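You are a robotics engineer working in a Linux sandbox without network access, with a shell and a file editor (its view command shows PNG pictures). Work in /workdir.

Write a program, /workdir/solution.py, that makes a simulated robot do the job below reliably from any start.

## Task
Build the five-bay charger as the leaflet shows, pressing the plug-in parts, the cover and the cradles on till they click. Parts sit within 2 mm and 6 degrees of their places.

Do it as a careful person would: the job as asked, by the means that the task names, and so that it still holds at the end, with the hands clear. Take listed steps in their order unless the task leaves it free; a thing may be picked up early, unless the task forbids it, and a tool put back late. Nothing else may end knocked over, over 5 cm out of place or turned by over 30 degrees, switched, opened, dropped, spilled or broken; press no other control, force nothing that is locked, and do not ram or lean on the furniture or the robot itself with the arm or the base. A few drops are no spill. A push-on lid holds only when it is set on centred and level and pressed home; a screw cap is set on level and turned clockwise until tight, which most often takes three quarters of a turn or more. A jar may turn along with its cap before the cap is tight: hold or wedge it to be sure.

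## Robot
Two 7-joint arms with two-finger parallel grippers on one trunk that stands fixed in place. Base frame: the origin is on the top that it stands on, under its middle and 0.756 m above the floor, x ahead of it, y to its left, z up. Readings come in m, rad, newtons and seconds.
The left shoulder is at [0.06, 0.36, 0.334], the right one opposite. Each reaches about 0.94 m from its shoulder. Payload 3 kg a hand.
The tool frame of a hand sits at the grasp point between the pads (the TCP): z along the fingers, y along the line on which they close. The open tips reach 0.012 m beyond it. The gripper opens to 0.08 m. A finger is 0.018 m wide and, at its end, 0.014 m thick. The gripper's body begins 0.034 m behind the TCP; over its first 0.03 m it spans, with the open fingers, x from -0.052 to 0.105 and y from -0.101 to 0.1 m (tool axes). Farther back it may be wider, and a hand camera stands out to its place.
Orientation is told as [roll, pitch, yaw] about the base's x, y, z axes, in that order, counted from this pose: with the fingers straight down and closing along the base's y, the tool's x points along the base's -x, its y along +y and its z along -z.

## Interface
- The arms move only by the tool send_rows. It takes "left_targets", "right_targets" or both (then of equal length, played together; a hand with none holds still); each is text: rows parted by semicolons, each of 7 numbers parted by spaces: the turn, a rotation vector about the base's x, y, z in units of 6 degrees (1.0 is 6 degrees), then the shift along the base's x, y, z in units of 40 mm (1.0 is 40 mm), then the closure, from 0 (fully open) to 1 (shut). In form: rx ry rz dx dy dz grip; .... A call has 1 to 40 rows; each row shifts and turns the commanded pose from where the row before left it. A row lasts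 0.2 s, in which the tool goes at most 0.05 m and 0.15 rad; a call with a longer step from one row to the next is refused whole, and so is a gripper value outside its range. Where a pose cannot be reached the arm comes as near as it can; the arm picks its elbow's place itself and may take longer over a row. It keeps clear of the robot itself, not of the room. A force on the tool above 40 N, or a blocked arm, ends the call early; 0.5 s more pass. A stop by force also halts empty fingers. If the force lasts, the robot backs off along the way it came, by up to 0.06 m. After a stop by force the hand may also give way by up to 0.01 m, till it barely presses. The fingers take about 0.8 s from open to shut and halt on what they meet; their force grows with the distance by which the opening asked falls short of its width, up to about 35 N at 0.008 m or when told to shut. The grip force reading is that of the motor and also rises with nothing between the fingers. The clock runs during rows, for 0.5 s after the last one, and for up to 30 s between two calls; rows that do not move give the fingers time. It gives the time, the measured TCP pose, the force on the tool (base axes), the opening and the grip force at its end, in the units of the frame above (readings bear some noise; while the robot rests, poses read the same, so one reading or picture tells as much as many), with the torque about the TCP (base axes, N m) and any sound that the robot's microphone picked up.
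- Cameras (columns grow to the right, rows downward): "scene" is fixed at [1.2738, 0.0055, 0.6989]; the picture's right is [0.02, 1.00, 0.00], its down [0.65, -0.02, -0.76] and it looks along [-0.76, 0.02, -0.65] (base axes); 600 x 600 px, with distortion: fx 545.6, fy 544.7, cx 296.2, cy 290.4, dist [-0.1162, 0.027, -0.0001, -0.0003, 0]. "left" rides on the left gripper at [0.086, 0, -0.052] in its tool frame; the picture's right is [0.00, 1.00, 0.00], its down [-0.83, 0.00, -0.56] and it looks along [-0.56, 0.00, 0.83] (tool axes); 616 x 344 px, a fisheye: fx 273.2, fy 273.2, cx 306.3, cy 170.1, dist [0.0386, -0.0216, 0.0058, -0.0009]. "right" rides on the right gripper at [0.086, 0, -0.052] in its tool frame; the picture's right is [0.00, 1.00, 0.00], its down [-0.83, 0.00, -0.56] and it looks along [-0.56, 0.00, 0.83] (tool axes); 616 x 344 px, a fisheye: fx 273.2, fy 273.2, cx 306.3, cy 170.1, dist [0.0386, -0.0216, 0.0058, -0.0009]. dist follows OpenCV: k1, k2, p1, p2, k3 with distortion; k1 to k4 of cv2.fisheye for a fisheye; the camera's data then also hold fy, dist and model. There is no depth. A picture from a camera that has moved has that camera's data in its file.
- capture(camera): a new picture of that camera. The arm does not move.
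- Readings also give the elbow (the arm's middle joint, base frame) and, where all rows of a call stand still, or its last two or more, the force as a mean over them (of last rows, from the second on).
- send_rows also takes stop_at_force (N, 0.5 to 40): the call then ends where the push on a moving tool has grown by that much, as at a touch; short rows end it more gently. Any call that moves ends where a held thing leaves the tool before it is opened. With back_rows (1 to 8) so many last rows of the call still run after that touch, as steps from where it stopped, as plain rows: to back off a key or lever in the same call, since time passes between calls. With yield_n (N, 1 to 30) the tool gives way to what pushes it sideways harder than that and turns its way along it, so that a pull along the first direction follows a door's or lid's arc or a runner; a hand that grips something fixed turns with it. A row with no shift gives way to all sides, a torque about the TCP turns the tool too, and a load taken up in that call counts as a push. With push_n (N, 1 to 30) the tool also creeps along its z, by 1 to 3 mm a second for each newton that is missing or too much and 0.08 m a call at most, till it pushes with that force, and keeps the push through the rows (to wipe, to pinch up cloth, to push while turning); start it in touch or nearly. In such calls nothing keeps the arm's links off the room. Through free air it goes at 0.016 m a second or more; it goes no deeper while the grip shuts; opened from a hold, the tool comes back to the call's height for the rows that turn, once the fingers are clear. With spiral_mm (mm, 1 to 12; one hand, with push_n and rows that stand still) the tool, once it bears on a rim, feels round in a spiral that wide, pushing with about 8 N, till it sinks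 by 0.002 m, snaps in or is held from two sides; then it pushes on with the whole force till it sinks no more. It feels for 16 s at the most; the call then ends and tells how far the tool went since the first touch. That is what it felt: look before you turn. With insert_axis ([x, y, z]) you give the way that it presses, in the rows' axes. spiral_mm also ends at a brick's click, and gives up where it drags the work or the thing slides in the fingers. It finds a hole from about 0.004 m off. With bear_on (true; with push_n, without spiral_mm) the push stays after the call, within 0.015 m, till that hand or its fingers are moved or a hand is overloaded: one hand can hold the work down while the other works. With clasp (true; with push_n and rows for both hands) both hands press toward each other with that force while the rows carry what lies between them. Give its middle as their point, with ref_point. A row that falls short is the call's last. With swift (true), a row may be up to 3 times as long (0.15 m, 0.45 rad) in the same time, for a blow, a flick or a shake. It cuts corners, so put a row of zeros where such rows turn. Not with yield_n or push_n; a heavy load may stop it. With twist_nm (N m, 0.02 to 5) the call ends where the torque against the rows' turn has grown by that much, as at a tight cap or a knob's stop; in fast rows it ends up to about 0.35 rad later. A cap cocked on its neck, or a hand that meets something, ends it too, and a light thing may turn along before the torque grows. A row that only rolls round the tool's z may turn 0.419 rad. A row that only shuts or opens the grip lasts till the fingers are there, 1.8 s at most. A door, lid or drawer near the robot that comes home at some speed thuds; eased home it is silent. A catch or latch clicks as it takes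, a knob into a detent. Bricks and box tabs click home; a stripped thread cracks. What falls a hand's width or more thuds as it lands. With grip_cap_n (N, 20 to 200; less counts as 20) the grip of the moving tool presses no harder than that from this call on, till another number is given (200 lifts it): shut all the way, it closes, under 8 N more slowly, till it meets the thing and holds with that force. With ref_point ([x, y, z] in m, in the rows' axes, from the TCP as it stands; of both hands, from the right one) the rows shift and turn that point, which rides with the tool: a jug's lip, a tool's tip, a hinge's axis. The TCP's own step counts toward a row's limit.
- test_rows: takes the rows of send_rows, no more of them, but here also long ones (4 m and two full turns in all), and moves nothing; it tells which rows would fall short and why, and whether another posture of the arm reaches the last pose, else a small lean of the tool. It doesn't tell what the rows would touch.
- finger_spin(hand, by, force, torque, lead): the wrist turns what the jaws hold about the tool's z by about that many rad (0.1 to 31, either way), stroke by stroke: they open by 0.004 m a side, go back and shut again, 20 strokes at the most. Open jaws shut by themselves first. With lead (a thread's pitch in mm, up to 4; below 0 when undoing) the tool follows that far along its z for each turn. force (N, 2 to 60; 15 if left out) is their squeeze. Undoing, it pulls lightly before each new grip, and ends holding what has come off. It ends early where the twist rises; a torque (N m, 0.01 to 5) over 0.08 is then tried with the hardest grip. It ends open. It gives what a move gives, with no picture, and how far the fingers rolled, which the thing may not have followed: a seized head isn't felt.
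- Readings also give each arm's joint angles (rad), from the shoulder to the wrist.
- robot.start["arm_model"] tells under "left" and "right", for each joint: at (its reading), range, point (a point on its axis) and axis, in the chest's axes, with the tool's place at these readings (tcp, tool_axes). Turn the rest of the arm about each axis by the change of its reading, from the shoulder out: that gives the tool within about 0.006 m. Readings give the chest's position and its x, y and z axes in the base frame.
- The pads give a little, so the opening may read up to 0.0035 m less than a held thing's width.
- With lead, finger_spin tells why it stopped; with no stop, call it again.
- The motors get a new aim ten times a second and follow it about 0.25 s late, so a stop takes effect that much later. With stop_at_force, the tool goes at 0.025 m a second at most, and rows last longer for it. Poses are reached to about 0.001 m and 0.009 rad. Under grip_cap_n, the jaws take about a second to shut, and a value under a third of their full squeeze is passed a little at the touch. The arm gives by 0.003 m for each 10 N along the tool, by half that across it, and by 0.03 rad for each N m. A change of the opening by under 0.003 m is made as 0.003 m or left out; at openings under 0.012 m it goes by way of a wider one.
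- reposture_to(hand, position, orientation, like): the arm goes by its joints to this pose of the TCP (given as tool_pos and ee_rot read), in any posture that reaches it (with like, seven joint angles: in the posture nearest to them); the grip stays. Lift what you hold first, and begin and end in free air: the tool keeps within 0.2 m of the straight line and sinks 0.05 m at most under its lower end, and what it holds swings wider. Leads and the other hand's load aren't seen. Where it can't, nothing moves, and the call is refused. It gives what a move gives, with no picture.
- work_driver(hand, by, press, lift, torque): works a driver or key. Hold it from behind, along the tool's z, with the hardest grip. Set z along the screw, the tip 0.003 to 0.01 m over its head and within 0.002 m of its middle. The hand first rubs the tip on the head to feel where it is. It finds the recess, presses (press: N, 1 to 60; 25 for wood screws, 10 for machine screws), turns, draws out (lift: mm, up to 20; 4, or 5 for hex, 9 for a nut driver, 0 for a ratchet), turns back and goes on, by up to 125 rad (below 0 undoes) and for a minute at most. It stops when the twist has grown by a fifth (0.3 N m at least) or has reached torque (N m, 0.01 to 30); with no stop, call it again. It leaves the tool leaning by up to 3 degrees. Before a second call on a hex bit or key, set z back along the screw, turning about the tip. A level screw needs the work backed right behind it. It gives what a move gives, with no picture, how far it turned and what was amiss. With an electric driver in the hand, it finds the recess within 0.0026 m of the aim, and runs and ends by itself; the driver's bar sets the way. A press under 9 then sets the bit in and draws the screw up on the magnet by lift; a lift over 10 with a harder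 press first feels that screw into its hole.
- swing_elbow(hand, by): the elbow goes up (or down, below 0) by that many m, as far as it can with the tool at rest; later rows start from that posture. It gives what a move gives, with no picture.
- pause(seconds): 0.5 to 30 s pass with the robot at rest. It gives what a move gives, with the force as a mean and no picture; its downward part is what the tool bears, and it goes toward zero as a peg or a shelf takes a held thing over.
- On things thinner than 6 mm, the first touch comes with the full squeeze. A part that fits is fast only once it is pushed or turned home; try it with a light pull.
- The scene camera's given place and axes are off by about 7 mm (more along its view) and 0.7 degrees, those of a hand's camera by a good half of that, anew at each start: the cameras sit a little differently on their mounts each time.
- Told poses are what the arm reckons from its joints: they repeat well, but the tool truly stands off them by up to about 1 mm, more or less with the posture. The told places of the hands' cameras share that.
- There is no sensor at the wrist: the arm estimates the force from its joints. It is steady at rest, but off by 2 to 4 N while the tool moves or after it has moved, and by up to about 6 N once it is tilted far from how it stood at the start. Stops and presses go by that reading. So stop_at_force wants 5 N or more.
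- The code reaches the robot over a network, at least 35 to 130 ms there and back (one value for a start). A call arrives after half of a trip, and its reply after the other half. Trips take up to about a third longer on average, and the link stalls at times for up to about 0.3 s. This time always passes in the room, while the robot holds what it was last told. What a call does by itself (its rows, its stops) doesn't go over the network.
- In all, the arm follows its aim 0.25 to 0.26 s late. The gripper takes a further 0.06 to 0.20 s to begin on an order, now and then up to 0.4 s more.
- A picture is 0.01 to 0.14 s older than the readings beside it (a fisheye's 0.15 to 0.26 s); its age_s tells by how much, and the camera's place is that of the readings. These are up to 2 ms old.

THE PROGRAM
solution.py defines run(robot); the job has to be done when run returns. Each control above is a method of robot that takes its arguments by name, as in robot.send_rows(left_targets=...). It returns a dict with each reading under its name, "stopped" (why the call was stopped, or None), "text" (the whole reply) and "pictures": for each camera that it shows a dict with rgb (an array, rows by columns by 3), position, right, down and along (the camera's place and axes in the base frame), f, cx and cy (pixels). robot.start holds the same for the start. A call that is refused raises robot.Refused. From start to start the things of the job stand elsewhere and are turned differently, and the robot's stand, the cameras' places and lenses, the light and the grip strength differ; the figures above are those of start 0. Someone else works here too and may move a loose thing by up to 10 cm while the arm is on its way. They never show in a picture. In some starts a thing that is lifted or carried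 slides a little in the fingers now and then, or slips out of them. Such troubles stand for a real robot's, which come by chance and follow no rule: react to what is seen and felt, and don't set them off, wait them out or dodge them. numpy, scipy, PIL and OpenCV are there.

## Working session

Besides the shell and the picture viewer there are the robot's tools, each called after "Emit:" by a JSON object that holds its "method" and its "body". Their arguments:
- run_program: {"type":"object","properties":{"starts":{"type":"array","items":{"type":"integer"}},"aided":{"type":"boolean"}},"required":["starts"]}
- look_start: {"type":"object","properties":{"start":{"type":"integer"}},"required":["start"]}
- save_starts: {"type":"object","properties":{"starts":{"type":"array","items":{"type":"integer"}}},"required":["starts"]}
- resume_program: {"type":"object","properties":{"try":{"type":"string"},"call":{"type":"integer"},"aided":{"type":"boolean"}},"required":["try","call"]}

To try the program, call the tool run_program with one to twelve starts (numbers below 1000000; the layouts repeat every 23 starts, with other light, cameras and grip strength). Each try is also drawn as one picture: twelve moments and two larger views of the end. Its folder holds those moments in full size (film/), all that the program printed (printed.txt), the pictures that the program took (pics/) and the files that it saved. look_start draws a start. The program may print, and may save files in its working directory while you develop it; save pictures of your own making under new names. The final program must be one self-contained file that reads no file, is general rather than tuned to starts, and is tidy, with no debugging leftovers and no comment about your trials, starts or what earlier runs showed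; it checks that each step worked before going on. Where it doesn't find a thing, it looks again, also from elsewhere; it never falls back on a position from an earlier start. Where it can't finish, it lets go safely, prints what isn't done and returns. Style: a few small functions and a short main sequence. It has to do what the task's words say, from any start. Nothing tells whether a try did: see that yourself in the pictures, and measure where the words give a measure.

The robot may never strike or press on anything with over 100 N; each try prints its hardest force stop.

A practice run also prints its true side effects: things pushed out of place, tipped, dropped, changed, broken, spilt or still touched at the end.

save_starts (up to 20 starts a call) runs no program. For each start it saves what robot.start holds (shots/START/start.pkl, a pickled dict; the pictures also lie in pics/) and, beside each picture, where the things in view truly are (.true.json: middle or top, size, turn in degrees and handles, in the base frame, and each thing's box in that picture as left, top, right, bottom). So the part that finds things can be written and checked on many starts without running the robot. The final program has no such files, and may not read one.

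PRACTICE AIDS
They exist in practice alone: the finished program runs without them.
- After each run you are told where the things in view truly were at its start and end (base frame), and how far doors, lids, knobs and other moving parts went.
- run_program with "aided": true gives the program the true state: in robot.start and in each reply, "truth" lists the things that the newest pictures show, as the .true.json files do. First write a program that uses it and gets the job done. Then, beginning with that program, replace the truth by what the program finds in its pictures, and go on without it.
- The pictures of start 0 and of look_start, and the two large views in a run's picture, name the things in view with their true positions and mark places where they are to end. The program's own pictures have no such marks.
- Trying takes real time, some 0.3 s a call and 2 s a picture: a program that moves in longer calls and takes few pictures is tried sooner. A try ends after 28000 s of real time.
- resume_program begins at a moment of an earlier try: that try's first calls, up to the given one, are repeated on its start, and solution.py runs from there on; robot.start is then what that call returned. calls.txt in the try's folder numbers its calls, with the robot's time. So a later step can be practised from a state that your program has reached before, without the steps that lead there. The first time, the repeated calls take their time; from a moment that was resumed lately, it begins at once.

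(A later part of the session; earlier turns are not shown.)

```bash
cd /workdir && cat src/60_bench.py src/70_planning.py
```

```text
# ---------------------------------------------------------------- moving and looking about the bench

DOWN = pose(turn=Y * np.pi)


class Bench:
    """The arms and what they know of their surroundings, all kept in the kit's frame."""

    def __init__(self, robot):
        self.robot, self.arms = robot, [Arm(robot, "left"), Arm(robot, "right")]
        self.kit, self.landmarks = np.eye(4), [Thing(shape, np.eye(4)) for shape in LANDMARKS]
        self.workers, self.room, self.loose, self.built = [], [], [], []

    def things(self, but=None):
        return [thing for thing in self.landmarks + self.built + self.loose if thing is not but]

    def host(self, part):
        return next(thing for thing in self.things() if thing.shape is part.host)

    def free_seats(self, part):
        return [seat for seat in part.seats
                if not any(thing.shape is part and norm((thing.pose - seat)[:, 3]) < 20 for thing in self.built)]

    def missing(self, part):
        return len(self.free_seats(part)) - sum(thing.shape is part for thing in self.loose)

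    def tool(self, arm):
        return inv(self.kit) @ arm.tool

    def clearance(self, arm, joints, riders, things):
        """For each posture, the least gap between the things and the arm or what rides on its tool."""
        things, body = things + self.room, apply(inv(self.kit), arm.body(joints))
        return np.minimum(room_for(riders, inv(self.kit) @ arm.tools(joints), things, 15),
                          (gaps(body, things, 90) - BALLS[:, 4]).min(1))

    def postures(self, arm, tools):
        """Postures for tool poses, with the elbow swung aside where it would come near the room, and their strains."""
        joints, strains, left = np.zeros((len(tools), 7)), np.full(len(tools), np.inf), np.arange(len(tools))
        for swivel in (0, -0.5, 0.5):
            if len(left):
                trial, strain = arm.solve(self.kit @ tools[left], swivel=swivel)
                room = self.clearance(arm, trial, WRIST, [])
                strain += np.where(room > 4, 0.08 * (15 - room) ** 2, np.inf)
                better = (strain < strains[left]) | (swivel == 0)
                joints[left[better]], strains[left[better]], left = trial[better], strain[better], left[room < 13]
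        return joints, strains

    def route(self, arm, joints):
        """Postures that lead to the given one, lifted or swerving as far as it takes to keep clear of everything."""
        ends, riders = np.array([arm.joints, joints]), WRIST + fingers(arm.opening) + arm.load
        things = self.things() + [thing for other in self.arms if other is not arm
                                  for thing in placed(self.tool(other), WRIST + fingers(other.opening))]
        margin, options = self.clearance(arm, ends, riders, things).min() - 1, []
        lifted = [[arm.solve(raised(arm.tools(end[None])[0], lift)[None], end)[0][0] for end in ends]
                  for lift in (40, 90, 160, 260)]
        detours = [np.mean(lifted[2], 0) + np.eye(7)[0] * swerve for swerve in (0.25, -0.25)] + [arm.parked]
        for way in [[]] + lifted + [[lifted[2][0], detour, lifted[2][1]] for detour in detours]:
            path = np.concatenate([np.linspace(a, b, int(abs(b - a) @ (30, 30, 20, 20, 10, 10, 8)) + 2)
                                   for a, b in zip([arm.joints] + way, way + [joints])])
            room = self.clearance(arm, path, riders, things)
            if room.min() > max(margin, 1):
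                return way + [joints]
            if room.min() > min(margin, 1):
                options.append((((15 - room) ** 3).sum(), way))
        if not options:
            raise Trouble(f"there is no clear way for the {arm.side} arm")
        return min(options, key=lambda option: option[0])[1] + [joints]

    def travel(self, arm, joints):
        """Take an arm to a posture, with the other one parked."""
        if abs(arm.joints - joints).max() < 0.1 and joints is arm.parked:
            return
        for other in self.arms:
            if other is not arm and joints is not arm.parked:
                self.travel(other, other.parked)
        for posture in self.route(arm, joints):
            arm.swing(posture)

    def approach(self, arm, tool, above):
        """Take the tool to a pose above another, in a posture from which it can go on down."""
        self.travel(arm, arm.solve((self.kit @ above)[None], self.postures(arm, tool[None])[0][0])[0][0])

    def snap(self, arm):
        """A picture from an arm's camera, placed where the arm reckons it to be."""
        picture = self.robot.capture(camera=arm.side)["pictures"][arm.side]
        return View(picture, self.tool(arm) @ arm.mount, placed(inv(arm.mount), fingers(arm.opening, FINGER) + WRIST[:1]))

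    def vantage(self, target, height, arms):
        """An arm, and three postures from which its camera sees the target from about that high."""
        spots = np.array([(-0.6, -0.5, 1), (-0.25, 0, 1), (-0.6, 0.5, 1)])
        choices = list(itertools.product(np.arange(12) * 30 * DEG, (0, 0.4, 0.8), (0, 25, 60)))
        tools = np.array([pose(target, Z * heading) @ DOWN @ pose(turn=Y * tilt) @ pose(-MOUNT[:3, 3] - spot * (height + more))
                          for heading, tilt, more in choices for spot in spots])
        options = []
        for arm in arms:
            joints, strain = arm.solve(self.kit @ tools)
            for (_, tilt, more), trio, strains in zip(choices, joints.reshape(-1, 3, 7), strain.reshape(-1, 3)):
                effort = abs(np.diff(np.r_[[arm.joints], trio], axis=0)).max(1).sum()
                options.append((strains.max() + tilt + more / 30 + 0.3 * effort + 3 * self.arms.index(arm), arm, trio))
        for cost, arm, trio in sorted(options, key=lambda option: option[0]):
            if cost < np.inf and self.clearance(arm, trio, WRIST + fingers(80), self.things()).min() > 14:
                return arm, trio
        raise Trouble("no camera can be brought to look there")

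    def look(self, arm):
        """A picture placed by the landmarks in it, which also tells where the kit stands now."""
        view = self.snap(arm)
        anchor(view, self.landmarks, spread(0.12, 0.5), self.things() + placed(self.tool(arm), arm.load))
        here = pose(view.eye)
        self.kit = levelled(arm.tool @ arm.mount @ inv(view.pose) @ here) @ inv(here)
        return view

    def views(self, target, height):
        arm, trio = self.vantage(np.array(target, float), height, self.workers)
        views = []
        for joints in trio:
            self.travel(arm, joints)
            arm.grip(80)
            views.append(self.look(arm))
        return views


def find_bench(bench):
    """Park the arms, and find the kit and what stands about it."""
    for arm in bench.arms:
        arm.move(raised(arm.tool, 420 - arm.tool[2, 3]), 40)
        arm.swing(arm.parked)
    for camera in ("scene", "right", "left", "scene"):
        picture = bench.robot.capture(camera=camera)["pictures"][camera]
        score, kit = find_kit(View(picture, told_pose(picture)))
        view = View(picture, inv(kit) @ told_pose(picture))
        sure, leaflet = find_leaflet(view)
        if min(score, sure) > 0.45:
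            bench.kit = levelled(kit)
            bench.room = [leaflet, Thing(TABLE, np.eye(4)), Thing(OUT_OF_BOUNDS, np.eye(4)), Thing(POLE, inv(bench.kit))]
            return
    raise Trouble("the kit is nowhere to be seen")


def calibrate(bench):
    """Measure the camera's mount on each arm that reaches the base, the nearer arm first."""
    bench.workers = []
    for arm in sorted(bench.arms, key=lambda arm: norm(arm.pivots[0] - bench.kit[:3, 3])):
        try:
            views, tools = [], []
            for target, height in (((0, 40, 0), 230), ((0, -10, 0), 130)):
                for joints in bench.vantage(np.array(target), height, [arm])[1]:
                    bench.travel(arm, joints)
                    arm.grip(80)
                    views.append(bench.snap(arm))
                    tools.append(arm.tool)
        except Trouble:
            continue
        mount, kit, misfit = find_mount(views, tools, bench.kit)
        note("cal", arm.side, misfit, offset(MOUNT, mount), offset(bench.kit, kit))
        if misfit < 2:
            arm.mount, bench.kit = mount, bench.kit if bench.workers else kit
            bench.workers.append(arm)
    if not bench.workers:
        raise Trouble("neither hand's camera finds the base")


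def survey(bench, height):
    """Find all the parts that are not built in yet; first the kit itself, unless it is where it was."""
    if not bench.workers or agreement(bench.landmarks[1], bench.views((150, 0, 0), 200), bench.things()) < 0.3:
        find_bench(bench)
        calibrate(bench)
    views = []
    for spot in ((0, 40, 0), (-240, 130, 0), (-240, -30, 0), (240, -30, 0), (240, 130, 0)):
        with contextlib.suppress(Trouble):
            views += bench.views(spot, height)
    cells, bench.loose = grid(np.arange(-500, 460, 2), np.arange(-200, 330, 2)), []
    for part in (BOARD, COVER, CRADLE, INLET, BLOCK, BAR, MODULE):
        bench.loose += find_parts(part, bench.missing(part), cells, views, bench.things() + bench.room[:1])
    note("survey", *[(t.shape.name, t.middle.round(), round(t.merit, 2)) for t in bench.loose])


def inspect(bench, part, spot, span, height):
    """Look about a spot, and replace what is known of such parts there by what is seen. Returns those."""
    views = bench.views(spot, height)
    guesses = [thing for thing in bench.loose if thing.shape is part and abs(thing.middle - spot)[:2].max() <= span]
    bench.loose = [thing for thing in bench.loose if thing not in guesses]
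    cells = grid(*(spot[:2, None] + np.arange(-span, span + 1, 2)))
    found = find_parts(part, max(bench.missing(part), 1), cells, views, bench.things() + bench.room[:1], guesses)
    bench.loose += found
    note("inspect", part.name, spot, span, *[(t.middle.round(1), round(t.merit, 2)) for t in found])
    return found


# ---------------------------------------------------------------- planning grasps

SHIFTS = np.array([(x, 0, z) for x in (-12, -9, -6.5, -4.5, -3, -1.5, 0, 1.5, 3, 4.5, 6.5, 9, 12) for z in range(-16, -1)])
TAKING, LEAVING = 8, 4  # how much wider than a part the fingers stand
Move = collections.namedtuple("Move", "arm shove grasp width spare goal")


@functools.cache
def grasps_of(part):
    """Tool poses on a part, by turn and shift, the width gripped for each turn, and how poor each hold is."""
    pad = np.array([(x, 0, z) for x in np.arange(-7.75, 8, 0.5) for z in np.arange(-5.25, 12, 0.5)])
    grasps, widths, touch, costs = [], [], [], []
    for (limits,), axes in part.handles:
        for axis, angle, flip in itertools.product(axes, range(0, 360, 10), (0, np.pi)):
            turn = pose(np.mean(limits, 1), np.c_[np.cross(axis, np.roll(axis, 1)), axis, np.roll(axis, 1)]) \
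                @ pose(turn=Y * angle * DEG) @ pose(turn=Z * flip)
            grasps.append(turn @ [pose(shift) for shift in SHIFTS])
            widths.append(np.ptp(limits, axis=1) @ axis)
            touch.append((distance(np.array([limits]), apply(turn, pad + SHIFTS[:, None])) < 0).mean(1))
            clear = room_for(fingers(widths[-1] + 6), grasps[-1], [Thing(part, np.eye(4))], 2) > 1.4
            costs.append(np.where(clear, 0.04 * abs(SHIFTS[:, 0]), np.inf))
    return np.array(grasps), np.array(widths), 2 * np.sqrt(np.max(touch) / np.maximum(touch, 1e-9)) + costs


def cramp(part, frame, things, spare, shunned=()):
    """For each grasp of a part in this pose, the cost of its tilt and of its nearness to things."""
    grasps, widths, poor = grasps_of(part)
    costs, tools = np.full(poor.shape, np.inf, np.float32), frame @ grasps
    for width in set(widths[widths + spare <= 80]):
        chosen = (widths[:, None] == width) & (tools[..., 2, 2] < -0.55) & (poor < 1.5 * poor.min(1, keepdims=True) + 6)
        swept = [finger for wider in (*np.arange(-2, spare, 28), spare) for finger in fingers(width + wider)]
        room = np.min([room_for(swept, tools[chosen], things, 2.5), room_for(WRIST, tools[chosen], things, 5.5) - 3,
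                       room_for(WRIST, tools[chosen], shunned, 10.5) - 8], 0)
        costs[chosen] = np.where(room > 0.5, 0.6 * (2.5 - room) ** 2 + 2 * (1 + tools[chosen, 2, 2]), np.inf)
    return costs


def effort(bench, tools, wanted):
    """For each arm and wanted tool pose, the strain on the arm; infinite if out of reach or near the room's things."""
    costs = np.full((len(bench.workers), *wanted.shape), np.inf, np.float32)
    for n, arm in enumerate(bench.workers):
        costs[n, wanted] = bench.postures(arm, tools[wanted])[1] + n
    return costs


def free_spots(bench, thing):
    """A few places on the tray, well apart, with room to set the thing down."""
    cells = grid(np.arange(-300, 301, 20), np.arange(-40, 181, 20)).reshape(-1, 3)
    room = gaps(cells + 4 * Z, [other for other in bench.things(thing) if other.shape is not TRAY], 70)
    score = room - 0.1 * abs(norm(apply(bench.kit, cells) - bench.workers[0].pivots[0], axis=1) - 600)
    spots = []
    while len(spots) < 3 and room[score.argmax()] > thing.shape.radius + 15:
        spots.append(cells[score.argmax()])
        score[norm(cells - spots[-1], axis=1) < 130] -= 100
    return spots


def others_loose(bench, thing):
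    return [Thing(other.shape.solid, other.pose) for other in bench.loose if other is not thing]


def stations(bench, thing, seats):
    """The seats, the free nests and the poses to rest a thing in on the tray, and the toll of each hold at each."""
    part, loose, spots = thing.shape, others_loose(bench, thing), free_spots(bench, thing)
    frames = seats + [pose((x, y, 8)) @ twin for x, y in NESTS for twin in part.twins
                      if part.host is BOARD and gaps(np.array([(x, y, 10)]), loose, 15)[0] > 14]
    cramps = [cramp(part, frame, bench.things(thing) + bench.room, LEAVING if n < len(seats) else TAKING, loose)
              for n, frame in enumerate(frames)]
    on_tray = slice(len(frames), None)
    for up in part.rests if spots else ():
        rests = [lying(part, up, heading * DEG) for heading in range(0, 360, 30)]
        rests = [pose(spot - Z * apply(rest, part.hull)[:, 2].min()) @ rest for spot in spots for rest in rests]
        frames += rests
        cramps += [cramp(part, rests[0], [Thing(TRAY, np.eye(4))], TAKING)] * len(rests)
    frames, cramps = np.array(frames), np.array(cramps)
    tools, wanted = frames[:, None] @ grasps_of(part)[0][:, len(SHIFTS) // 2], cramps.min(2) < np.inf
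    things, free = loose + [other for other in bench.things(thing) if other.shape is not TRAY], wanted[on_tray]
    free[free] = room_for(WRIST + fingers(40), tools[on_tray][free], things, 9) > 8
    return frames, cramps[:, None] + effort(bench, tools, wanted).swapaxes(0, 1)[..., None]


def ways_on(part, tolls, seat_count):
    """The cost of finishing from each station and hold, with the part landed there a step askew either way or true."""
    turns = np.arange(tolls.shape[2]).reshape(-1, 36, 2)
    landings = np.array([tolls[:, :, np.roll(turns, step, 1).ravel()] + abs(step) for step in (-1, 0, 1)])
    landings[::2, :seat_count] = np.inf
    landing, to_go = landings.min(0), np.float32([0] * seat_count + [np.inf] * (len(tolls) - seat_count))
    for _ in range(5):
        onward = landing + to_go[:, None, None, None]
        to_go = np.minimum(to_go, (tolls + np.float32(onward.min(0) + grasps_of(part)[2] + 2)).min((1, 2, 3)))
    landings += to_go[:, None, None, None]
    return landings


def shoves(thing):
    """The thing's pose, then those that closing jaws can twist or slide it into; each with the jaws' spare width."""
    part, middle = thing.shape, thing.pose @ pose(thing.shape.middle)
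    steps = [np.r_[Z * twist / part.radius, 0, 0, 0] for twist in (0, 4, -4, 8, -8, 12, -12)]
    steps += [np.r_[0, 0, 0, axis * slide] for axis in thing.pose[:3, :3].T if abs(axis[2]) < 0.05 for slide in (25, -25)]
    for step in steps:
        start = nudged(middle, step) @ pose(-part.middle)
        sizes = abs(apply(inv(start) @ thing.pose, part.hull) - part.middle).max(0)
        yield start, round(TAKING + 2 * (sizes - part.high + part.middle).max())


def plan(bench, thing, seats, setbacks):
    """The first move of the easiest way into one of the seats, setting the part down to grip it anew where need be.

    A part may be set down one step askew, from where it settles flat. One that the jaws have shoved is
    only put down on the side that it lay on. After setbacks, chance helps to choose among similar ways.
    """
    part, (grasps, widths, poor) = thing.shape, grasps_of(thing.shape)
    frames, tolls = stations(bench, thing, seats)
    chance, vary, options = np.random.default_rng(setbacks), min(0.7 * setbacks, 3), []
    onward = ways_on(part, tolls + vary * chance.random((*tolls.shape[:3], 1), np.float32), len(seats))
    for start, spare in shoves(thing):
        aside = norm(np.cross(part.middle - apply(inv(start), thing.middle), grasps[:, :1, :3, 1]), axis=2) > 1
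        totals = onward.min((0, 1)) + poor + min(spare - TAKING, 6) + np.where(aside, np.inf, 0) \
            + cramp(part, start, bench.things(thing) + bench.room, spare, others_loose(bench, thing))
        totals += effort(bench, start @ grasps, totals.min(0) < np.inf) + 2 * vary * chance.random((*totals.shape[:2], 1))
        hold = np.unravel_index(totals.argmin(), totals.shape)
        options.append((totals[hold], start, spare, *hold, *divmod(onward[(..., *hold)].argmin(), len(frames))))
        if options[0][0] < 20:
            break
        onward[:, :len(seats)] = onward[:, frames[:, 2, :3] @ thing.pose[2, :3] < 0.9] = np.inf
    cost, start, spare, arm, turn, shift, step, station = min(options, key=lambda option: option[0])
    if cost == np.inf:
        raise Trouble(f"there is no way to grip the {part.name}")
    goal = frames[station]
    if step != 1:
        foot = pose((*apply(goal, part.middle)[:2], apply(goal, part.hull)[:, 2].min() + 3))
        axis = (goal @ grasps[turn - turn % 2, shift])[:3, 1]
        goal = raised(foot @ pose(turn=axis * (1 - step) * 10 * DEG) @ inv(foot) @ goal, 1)
    note("plan", cost + 2, bench.workers[arm].side, widths[turn], SHIFTS[shift], "twist", spare - TAKING, "tilt", [round(np.arccos(-(f @ grasps[turn, shift])[2, 2] * 0.99999) / DEG) for f in (thing.pose, frames[station], goal)], goal[:3, 3], goal[2, :3])
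    return Move(bench.workers[arm], inv(thing.pose) @ start, grasps[turn, shift], widths[turn], spare, goal)
```

```bash
cd /workdir && cat src/80_skills.py; cat dev/x1.py dev/rec.py dev/insp.py dev/lg.py
```

```text
# ---------------------------------------------------------------- handling a part

def hover(tool, height):
    """The tool drawn up in the plane of its pads."""
    return pose(unit(Z - tool[:3, 1] * tool[2, 1]) * height) @ tool


def locate(bench, part, near, setbacks):
    """A loose part of this kind, measured from close by: the nearest to a spot, or after setbacks another."""
    for search in range(4):
        if bench.missing(part) > 0 and search < 2:
            with contextlib.suppress(Trouble):
                inspect(bench, part, near, 130, 200)
        if bench.missing(part) > 0 or search > 1 or (search, setbacks % 4) == (0, 3):
            survey(bench, 210 - 20 * search)
        known = sorted((thing.middle for thing in bench.loose if thing.shape is part), key=lambda spot: norm(spot - near))
        if known:
            near = known[(search == 0) * (setbacks // 2) % len(known)]
            found = inspect(bench, part, near, 16, part.overlook)
            if found:
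                return found[0]
    raise Trouble(f"no loose {part.name} is to be seen")


def take_hold(bench, thing, move):
    """Close the fingers on a thing. Returns its pose in the tool's frame."""
    part, arm, others, tool = thing.shape, move.arm, bench.things(thing), thing.pose @ move.shove @ move.grasp
    arm.width = move.width
    arm.grip(move.width + move.spare)
    bench.approach(arm, tool, hover(tool, 25))
    view = bench.look(arm)
    seen, _ = fit([(view, thing)], thing.pose, spread(0.5, 0.5), others)
    note("last look", o6(thing.pose, seen), merit(Thing(part, seen), [view], others), thing.merit, len(view.edges(thing, others)))
    if len(view.edges(thing, others)) > 20 and merit(Thing(part, seen), [view], others) < 0.25:
        raise Trouble(f"the {part.name} no longer lies where it was")
    if not arm.move(bench.kit @ seen @ move.shove @ move.grasp, 4, stop_at_force=8):
        raise Trouble(f"the fingers met something beside the {part.name}")
    arm.grip(0)
    miss = offset(inv(move.grasp), inv(bench.tool(arm)) @ seen @ move.shove)
    note("gripped", arm.width, arm.opening, miss[3:], arm.force)
    if not -4 < arm.opening - move.width < min(1 + move.spare - TAKING, 8):
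        raise Trouble(f"the fingers missed the {part.name}")
    return nudged(inv(move.grasp), miss * (0, 1, 0, 1, 0, 1))


def pick(bench, thing, move):
    move.arm.load, move.arm.source = [Thing(thing.shape, take_hold(bench, thing, move))], thing.pose @ move.shove
    bench.loose.remove(thing)
    move.arm.move(raised(move.arm.tool, 30), 6)


def release(bench, arm):
    """Let go and lift the hand clear."""
    bench.loose += placed(bench.tool(arm), arm.load)
    arm.load = []
    arm.grip(max(arm.width, arm.opening) + LEAVING)
    arm.move(hover(arm.tool, 35), 7)


def check_load(bench, arm, view):
    """Measure anew where the part sits in the fingers."""
    tool = view.pose @ inv(arm.mount)
    thing, = placed(tool, arm.load)
    sight = unit(thing.middle - view.eye)
    axes = np.c_[np.cross(tool[:3, 1], sight), tool[:3, 1], sight]
    thing.pose, _ = fit([(view, thing)], thing.pose, spread((0.2, 0.1, 0.2), (1, 0.3, 0.1), axes), bench.things())
    note("load", o6(arm.load[0].pose, inv(tool) @ thing.pose), merit(thing, [view], bench.things()), arm.opening, truth_gap(bench, thing))
    arm.load = placed(inv(tool), [thing])


def on_host(bench, host, view, held=()):
    """Place a view by what a part goes into alone, since that has some play."""
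    anchor(view, [host], spread((0.12, 0.12, 0.5), (1, 1, 0.3)), bench.things() + list(held))
    return view


def line_up(bench, arm, goal, host, slacks):
    """Bring the part just over its goal, looking till it is within the next slack. Returns the tool's pose at the goal."""
    part, home = arm.load[0].shape, goal @ inv(arm.load[0].pose)
    bench.approach(arm, home, raised(home, part.depth + 15))
    for slack in slacks:
        view = on_host(bench, host, bench.look(arm), placed(bench.tool(arm), arm.load))
        check_load(bench, arm, view)
        miss = offset(view.pose @ inv(arm.mount) @ arm.load[0].pose, raised(goal, part.depth + 3))
        home = arm.tool @ arm.mount @ inv(view.pose) @ goal @ inv(arm.load[0].pose)
        note("line", miss * np.r_[[1 / DEG] * 3, 1, 1, 1], agreement(host, [view], bench.things() + placed(bench.tool(arm), arm.load)))
        if max(norm(miss[3:5]), abs(miss[2]) * part.radius, abs(miss[5]) / 3) < slack:
            break
        arm.move(raised(home, part.depth + 3), 4, stop_at_force=8)
    return home


def set_down(bench, arm, rest):
    home = line_up(bench, arm, rest, bench.landmarks[1], (1, 1))
    arm.move(raised(arm.tool, (home - arm.tool)[2, 3] + 0.5), 1, stop_at_force=7)
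    note("set", o6(home, arm.tool), arm.force)
    release(bench, arm)


def press(arm):
    """Press down till it clicks. The arm's give steers it sideways, so it aims against that, to keep the push straight."""
    way = 0.25 * unit((arm.pivots[0] - arm.tool[:3, 3]) * (1, 1, 0)) - Z
    for options in ({}, {}, {"spiral_mm": 1.5}, {}):
        force = arm.push(30, way, **options)
        note("push", o6(_HOME[0], arm.tool), force, arm.clicked, way)
        if arm.clicked:
            break
        way += np.clip(0.02 * force, -0.15, 0.15) * (1, 1, 0)


def insert(bench, arm, seat):
    """Lower the part into its seat, feeling round for the way in if it catches, press it home and let go."""
    part = arm.load[0].shape
    home, arm.clicked = line_up(bench, arm, seat, bench.host(part), (0.5, 0.5, 0.6, 0.8, 1, 1.2)), False
    arm.move(raised(arm.tool, (home - arm.tool)[2, 3] - 1), 0.8, stop_at_force=10)
    note("down", o6(home, arm.tool), arm.force, _HOME.insert(0, home) or "")
    if (arm.tool - home)[2, 3] > 0.6 * part.depth:
        arm.push(12, spiral_mm=3)
        note("spiral", o6(home, arm.tool), arm.force)
    if (arm.tool - home)[2, 3] > part.depth - 1 and not arm.clicked:
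        raise Trouble(f"the {part.name} does not go into its seat")
    if part.snaps:
        press(arm)
    else:
        arm.push(10)
        note("push", o6(home, arm.tool), arm.force)
    if arm.clicked:
        arm.load = []
        bench.built.append(Thing(part, seat))
    release(bench, arm)


def sits_right(bench, thing, seat):
    """Measure a part at its seat from close by. Returns whether it is well within what is allowed."""
    part, others, thing.pose = thing.shape, bench.things(thing), seat
    views = [on_host(bench, bench.host(part), view) for view in bench.views(thing.middle, part.overlook)]
    seen = surest(way(part, seat, views, others, True) for way in (refine, settle))
    thing.pose, miss = seen.pose, offset(seat @ pose(part.middle), seen.pose @ pose(part.middle))
    note("SEATED", part.name, miss * np.r_[[1 / DEG] * 3, 1, 1, 1], seen.merit)
    return seen.merit > 0.35 and norm(miss[:3]) < 4 * DEG and norm(miss[3:]) < 1.8 and abs(miss[1]) * part.radius < 2


def true_up(bench, thing):
    """Check a part that has clicked in. If it leans, grip it where it is and press it straight."""
    seat = thing.pose
    for attempt in range(3):
        try:
            if sits_right(bench, thing, seat):
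                return
            move = plan(bench, thing, [seat], attempt)
            held = take_hold(bench, thing, move)
            upright = pose(thing.pose[:3, 3] * Z + seat[:3, 3] * (1, 1, 0), seat[:3, :3])
            move.arm.move(bench.kit @ upright @ inv(held), 1, stop_at_force=15)
            press(move.arm)
            release(bench, move.arm)
        except Trouble as trouble:
            recover(bench, trouble)
        finally:
            thing.pose = seat
    print(f"A {thing.shape.name} has clicked in, but may not sit straight.")


def recover(bench, trouble):
    """Put back what is held, and lift the hands clear."""
    note("TROUBLE", trouble)
    print(f"Setback: {trouble}.")
    for arm in bench.workers:
        with contextlib.suppress(Trouble):
            if arm.load:
                arm.move(raised(arm.tool, 20), 5)
                set_down(bench, arm, arm.source)
        with contextlib.suppress(Trouble):
            if arm.load:
                arm.move(raised(arm.tool, -bench.tool(arm)[2, 3]), 1, stop_at_force=6)
        with contextlib.suppress(Trouble):
            if bench.tool(arm)[2, 3] < 70:
                release(bench, arm)


def build_in(bench, part):
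    """Bring one more part of this kind into a seat."""
    seats = [seat @ twin for seat in bench.free_seats(part) for twin in part.twins]
    near, count, setbacks, moves = np.zeros(3), len(bench.built), 0, 0
    while len(bench.built) == count:
        if setbacks > 8 or moves > 16:
            raise Trouble(f"a {part.name} could not be built in")
        try:
            thing = locate(bench, part, near, setbacks)
            near = thing.middle
            move = plan(bench, thing, seats, setbacks + moves // 4)
            pick(bench, thing, move)
            near, moves = move.goal[:3, 3], moves + 1
            if not any(np.allclose(move.goal, seat) for seat in seats):
                set_down(bench, move.arm, move.goal)
                setbacks = 0
                continue
            insert(bench, move.arm, move.goal)
            if not move.arm.clicked:
                if part.snaps or not sits_right(bench, bench.loose[-1], move.goal):
                    raise Trouble(f"the {part.name} is not home")
                bench.built.append(Thing(bench.loose.pop().shape, move.goal))
        except Trouble as trouble:
            setbacks += 1
            recover(bench, trouble)
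    if part.snaps:
        true_up(bench, bench.built[-1])


def run(robot):
    bench, steps = Bench(robot), (INLET, BAR, BOARD, MODULE, BLOCK, COVER, CRADLE)
    try:
        survey(bench, 230)
        for part in steps:
            while bench.free_seats(part):
                build_in(bench, part)
        print("The charger is built.")
    except Trouble as trouble:
        left = [f"{len(bench.free_seats(part))} {part.name}" for part in steps if bench.free_seats(part)]
        print(f"Stopped, as {trouble}. Not built in: {', '.join(left)}.")
    for arm in bench.workers:
        with contextlib.suppress(Trouble):
            bench.travel(arm, arm.parked)

np.set_printoptions(suppress=True,linewidth=250,precision=2)
import pickle,time
_NOTES=open('notes.txt','w');_LOG=[]
def note(*a): print('[%d]'%(len(_LOG)-1),*[np.round(x,2) if isinstance(x,(float,np.ndarray)) else x for x in a],file=_NOTES,flush=True)
def o6(a,b):
    e=offset(a,b);e[:3]/=DEG;return e
def kit_truth(T):
    b=[t for t in T if 'board' in t['name']][0];return pose(np.array(b['centre'])*1000,Z*b['yaw']*DEG)@pose((0,-93,-12.3))
def extra(r): return [l for l in r['text'].split('\n') if not l.startswith(('left_','right_','chest','clock','left joints','right joints','hardest press','stops so far'))]
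def truth_gap(bench,thing):
    T=[t for t in _LOG[-1][2].get('truth',[]) if thing.shape.name.split()[-1] in t['name']]
    if not T: return ''
    d,t=min([(apply(inv(bench.kit),np.array(t['centre'])*1000)-thing.middle,t) for t in T],key=lambda o:norm(o[0]))
    dt=t['tilt']-np.arccos(np.clip(thing.pose[2,2],-1,1))/DEG
    return ('!!T' if norm(d)>2 or abs(dt)>3 else 'T')+str(d.round(1))+' %.0f'%dt
_HOME=[np.eye(4)]

class _Rec:
    def __init__(s,r): s._r=r; s.start=r.start; s.Refused=r.Refused; _LOG.append(('start',{},r.start))
    def __getattr__(s,n):
        f=getattr(s._r,n)
        def g(**k):
            try: o=f(**k)
            except s.Refused as e: note('REFUSED',n,str(e)); _LOG.append((n,k,{'refused':str(e)})); raise
            _LOG.append((n,k,{**o,'pictures':{c:{**p,'rgb':cv2.imencode('.png',p['rgb'])[1]} for c,p in o.get('pictures',{}).items()}}))
            if n!='capture' and extra(o): note('TEXT',extra(o))
            return o
        return g
_VIEWS={}
_snap=Bench.snap
def _snap2(b,arm):
    v=_snap(b,arm);f=lambda L:[(t.shape.name,t.pose) for t in L]
    _VIEWS[len(_LOG)-1]=dict(pose=v.pose,side=arm.side,mount=arm.mount,opening=arm.opening,kit=b.kit,tool=arm.tool,load=f(arm.load),loose=f(b.loose),built=f(b.built),room=f(b.room),marks=f(b.landmarks),workers=[a.side for a in b.workers]);return v
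Bench.snap=_snap2
_run=run
def run(robot):
    r=_Rec(robot);t=time.time()
    try: _run(r)
    finally: note('time',time.time()-t,time.process_time());pickle.dump((_LOG,_VIEWS),open('log.pkl','wb'))
# replay all inspections of logged runs
exec(open('/workdir/dev/lg.py').read())
import re
def note(*a): pass
def cmp(th,G,i):
    P=G.truth(i,th.shape.name.split()[-1])
    if not P: return 'NOTRUTH',None
    p=min(P,key=lambda p:norm(p[1]-th.middle));m=360/len(th.shape.twins)
    dy=(np.arctan2(th.pose[1,0],th.pose[0,0])/DEG-p[2]+m/2)%m-m/2 if abs(th.pose[2,0])<.8 else 0;dt=np.arccos(np.clip(th.pose[2,2],-1,1))/DEG-p[3]
    bad=norm(th.middle-p[1])>2.5 or abs(dy)>4 or abs(dt)>3
    return '%.2f'%th.merit+('!![%s dy%.0f dt%.0f t%d]'%((th.middle-p[1]).round(1),dy,dt,p[3]) if bad else ''),bad
for run in sys.argv[1:]:
    only=[int(x) for x in run.split(':')[1:]];G=Log(run.split(':')[0]);print('\n==',run,end=' ');t=time.time()
    for l in open(G.dir+'/notes.txt'):
        m=re.match(r'\[(\d+)\] inspect ([a-z ]+) \[(.*?)\] (\d+)',l)
        if m and (not only or int(m[1]) in only):
            i=int(m[1]);b=G.bench(i);b.views=lambda *a:G.views(i)
            F=inspect(b,SH[m[2]],np.array(m[3].split(),float),int(m[4]),0)
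            o=[cmp(f,G,i) for f in F];print((str(i) if not o or any(x[1] for x in o) else '')+m[2].split()[-1][:2]+(','.join(x[0] for x in o).lstrip('0') or 'NONE'),end=' ',flush=True)
        m=re.match(r'\[(\d+)\] survey',l)
        if m and (not only or int(m[1]) in only):
            i=int(m[1]);b=G.bench(i);ks=G.last(i,15);ks=ks[:3]+ks;b.views=lambda *a:[G.view(ks.pop(0)) for _ in range(3)]
            survey(b,0)
            print('SURVEY',i,[p.name for p in NAMES.values() if b.missing(p)],*[f.shape.name.split()[-1][:2]+min((cmp(f,G,j) for j in G.last(i,15)),key=lambda o:2 if o[1] is None else o[1])[0].lstrip('0') for f in b.loose],end=' | ',flush=True)
    print('%.0fs'%(time.time()-t),end='')
exec(open('/workdir/dev/dv.py').read())
I=np.eye(4);SH={x.name:x for x in (*LANDMARKS,*NAMES.values(),LEAFLET,TABLE,OUT_OF_BOUNDS,POLE)}
class Log:
    def __init__(s,run): s.dir=glob.glob(f'/workdir/runs/{run}'+('' if '_' in run else '*'))[0];s.L,s.V=pickle.load(open(s.dir+'/log.pkl','rb'))
    def pic(s,i): p=list(s.L[i][2]['pictures'].values())[0];return {**p,'rgb':cv2.imdecode(p['rgb'],1)}
    def th(s,i,*ks): return [Thing(SH[n],f) for k in ks for n,f in s.V[i][k]]
    def things(s,i): return s.th(i,'marks','built','loose')
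    def held(s,i,v): return placed(v.pose@inv(s.V[i]['mount']),s.th(i,'load'))
    def view(s,i,anch=True):
        d=s.V[i];v=View(s.pic(i),d['pose'],gripper(inv(d['mount']),d['opening']))
        if anch: T=s.things(i);anchor(v,T[:3],spread(.12,.5),T+s.held(i,v))
        return v
    def last(s,i,n=3): return [k for k in s.V if k<=i][-n:]
    def views(s,i,n=3): return [s.view(k) for k in s.last(i,n)]
    def truth(s,i,name=''):
        K=s.V[s.last(i,1)[0]]['kit']
        return [(t['name'].split()[-1],apply(inv(K),np.array(t['centre'])*1000).round(1),round(t['yaw']-np.arctan2(K[1,0],K[0,0])/DEG),t['tilt']) for t in s.L[i][2].get('truth',[]) if name in t['name']]
    def bench(s,i):
        class R: start=s.L[0][2];Refused=KeyError
        k=s.last(i,1)[0];b=Bench(R);d=s.V[k];b.kit=d['kit'];b.loose,b.built,b.room,b.landmarks=[s.th(k,x) for x in('loose','built','room','marks')]
        b.workers=[b.arms[x=='right'] for x in d['workers']]
        r=[l[2] for l in s.L[:i+1] if 'left_tool_pos' in l[2]][-1]
        for a in b.arms: a.read({**r,'stopped':None})
        return b
def sheet(ims,n=3,f='v/a.png'):
    ims=list(ims);ims+=[ims[0]*0]*(-len(ims)%n);cv2.imwrite('/workdir/'+f,np.vstack([np.hstack(ims[i:i+n]) for i in range(0,len(ims),n)]))
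```

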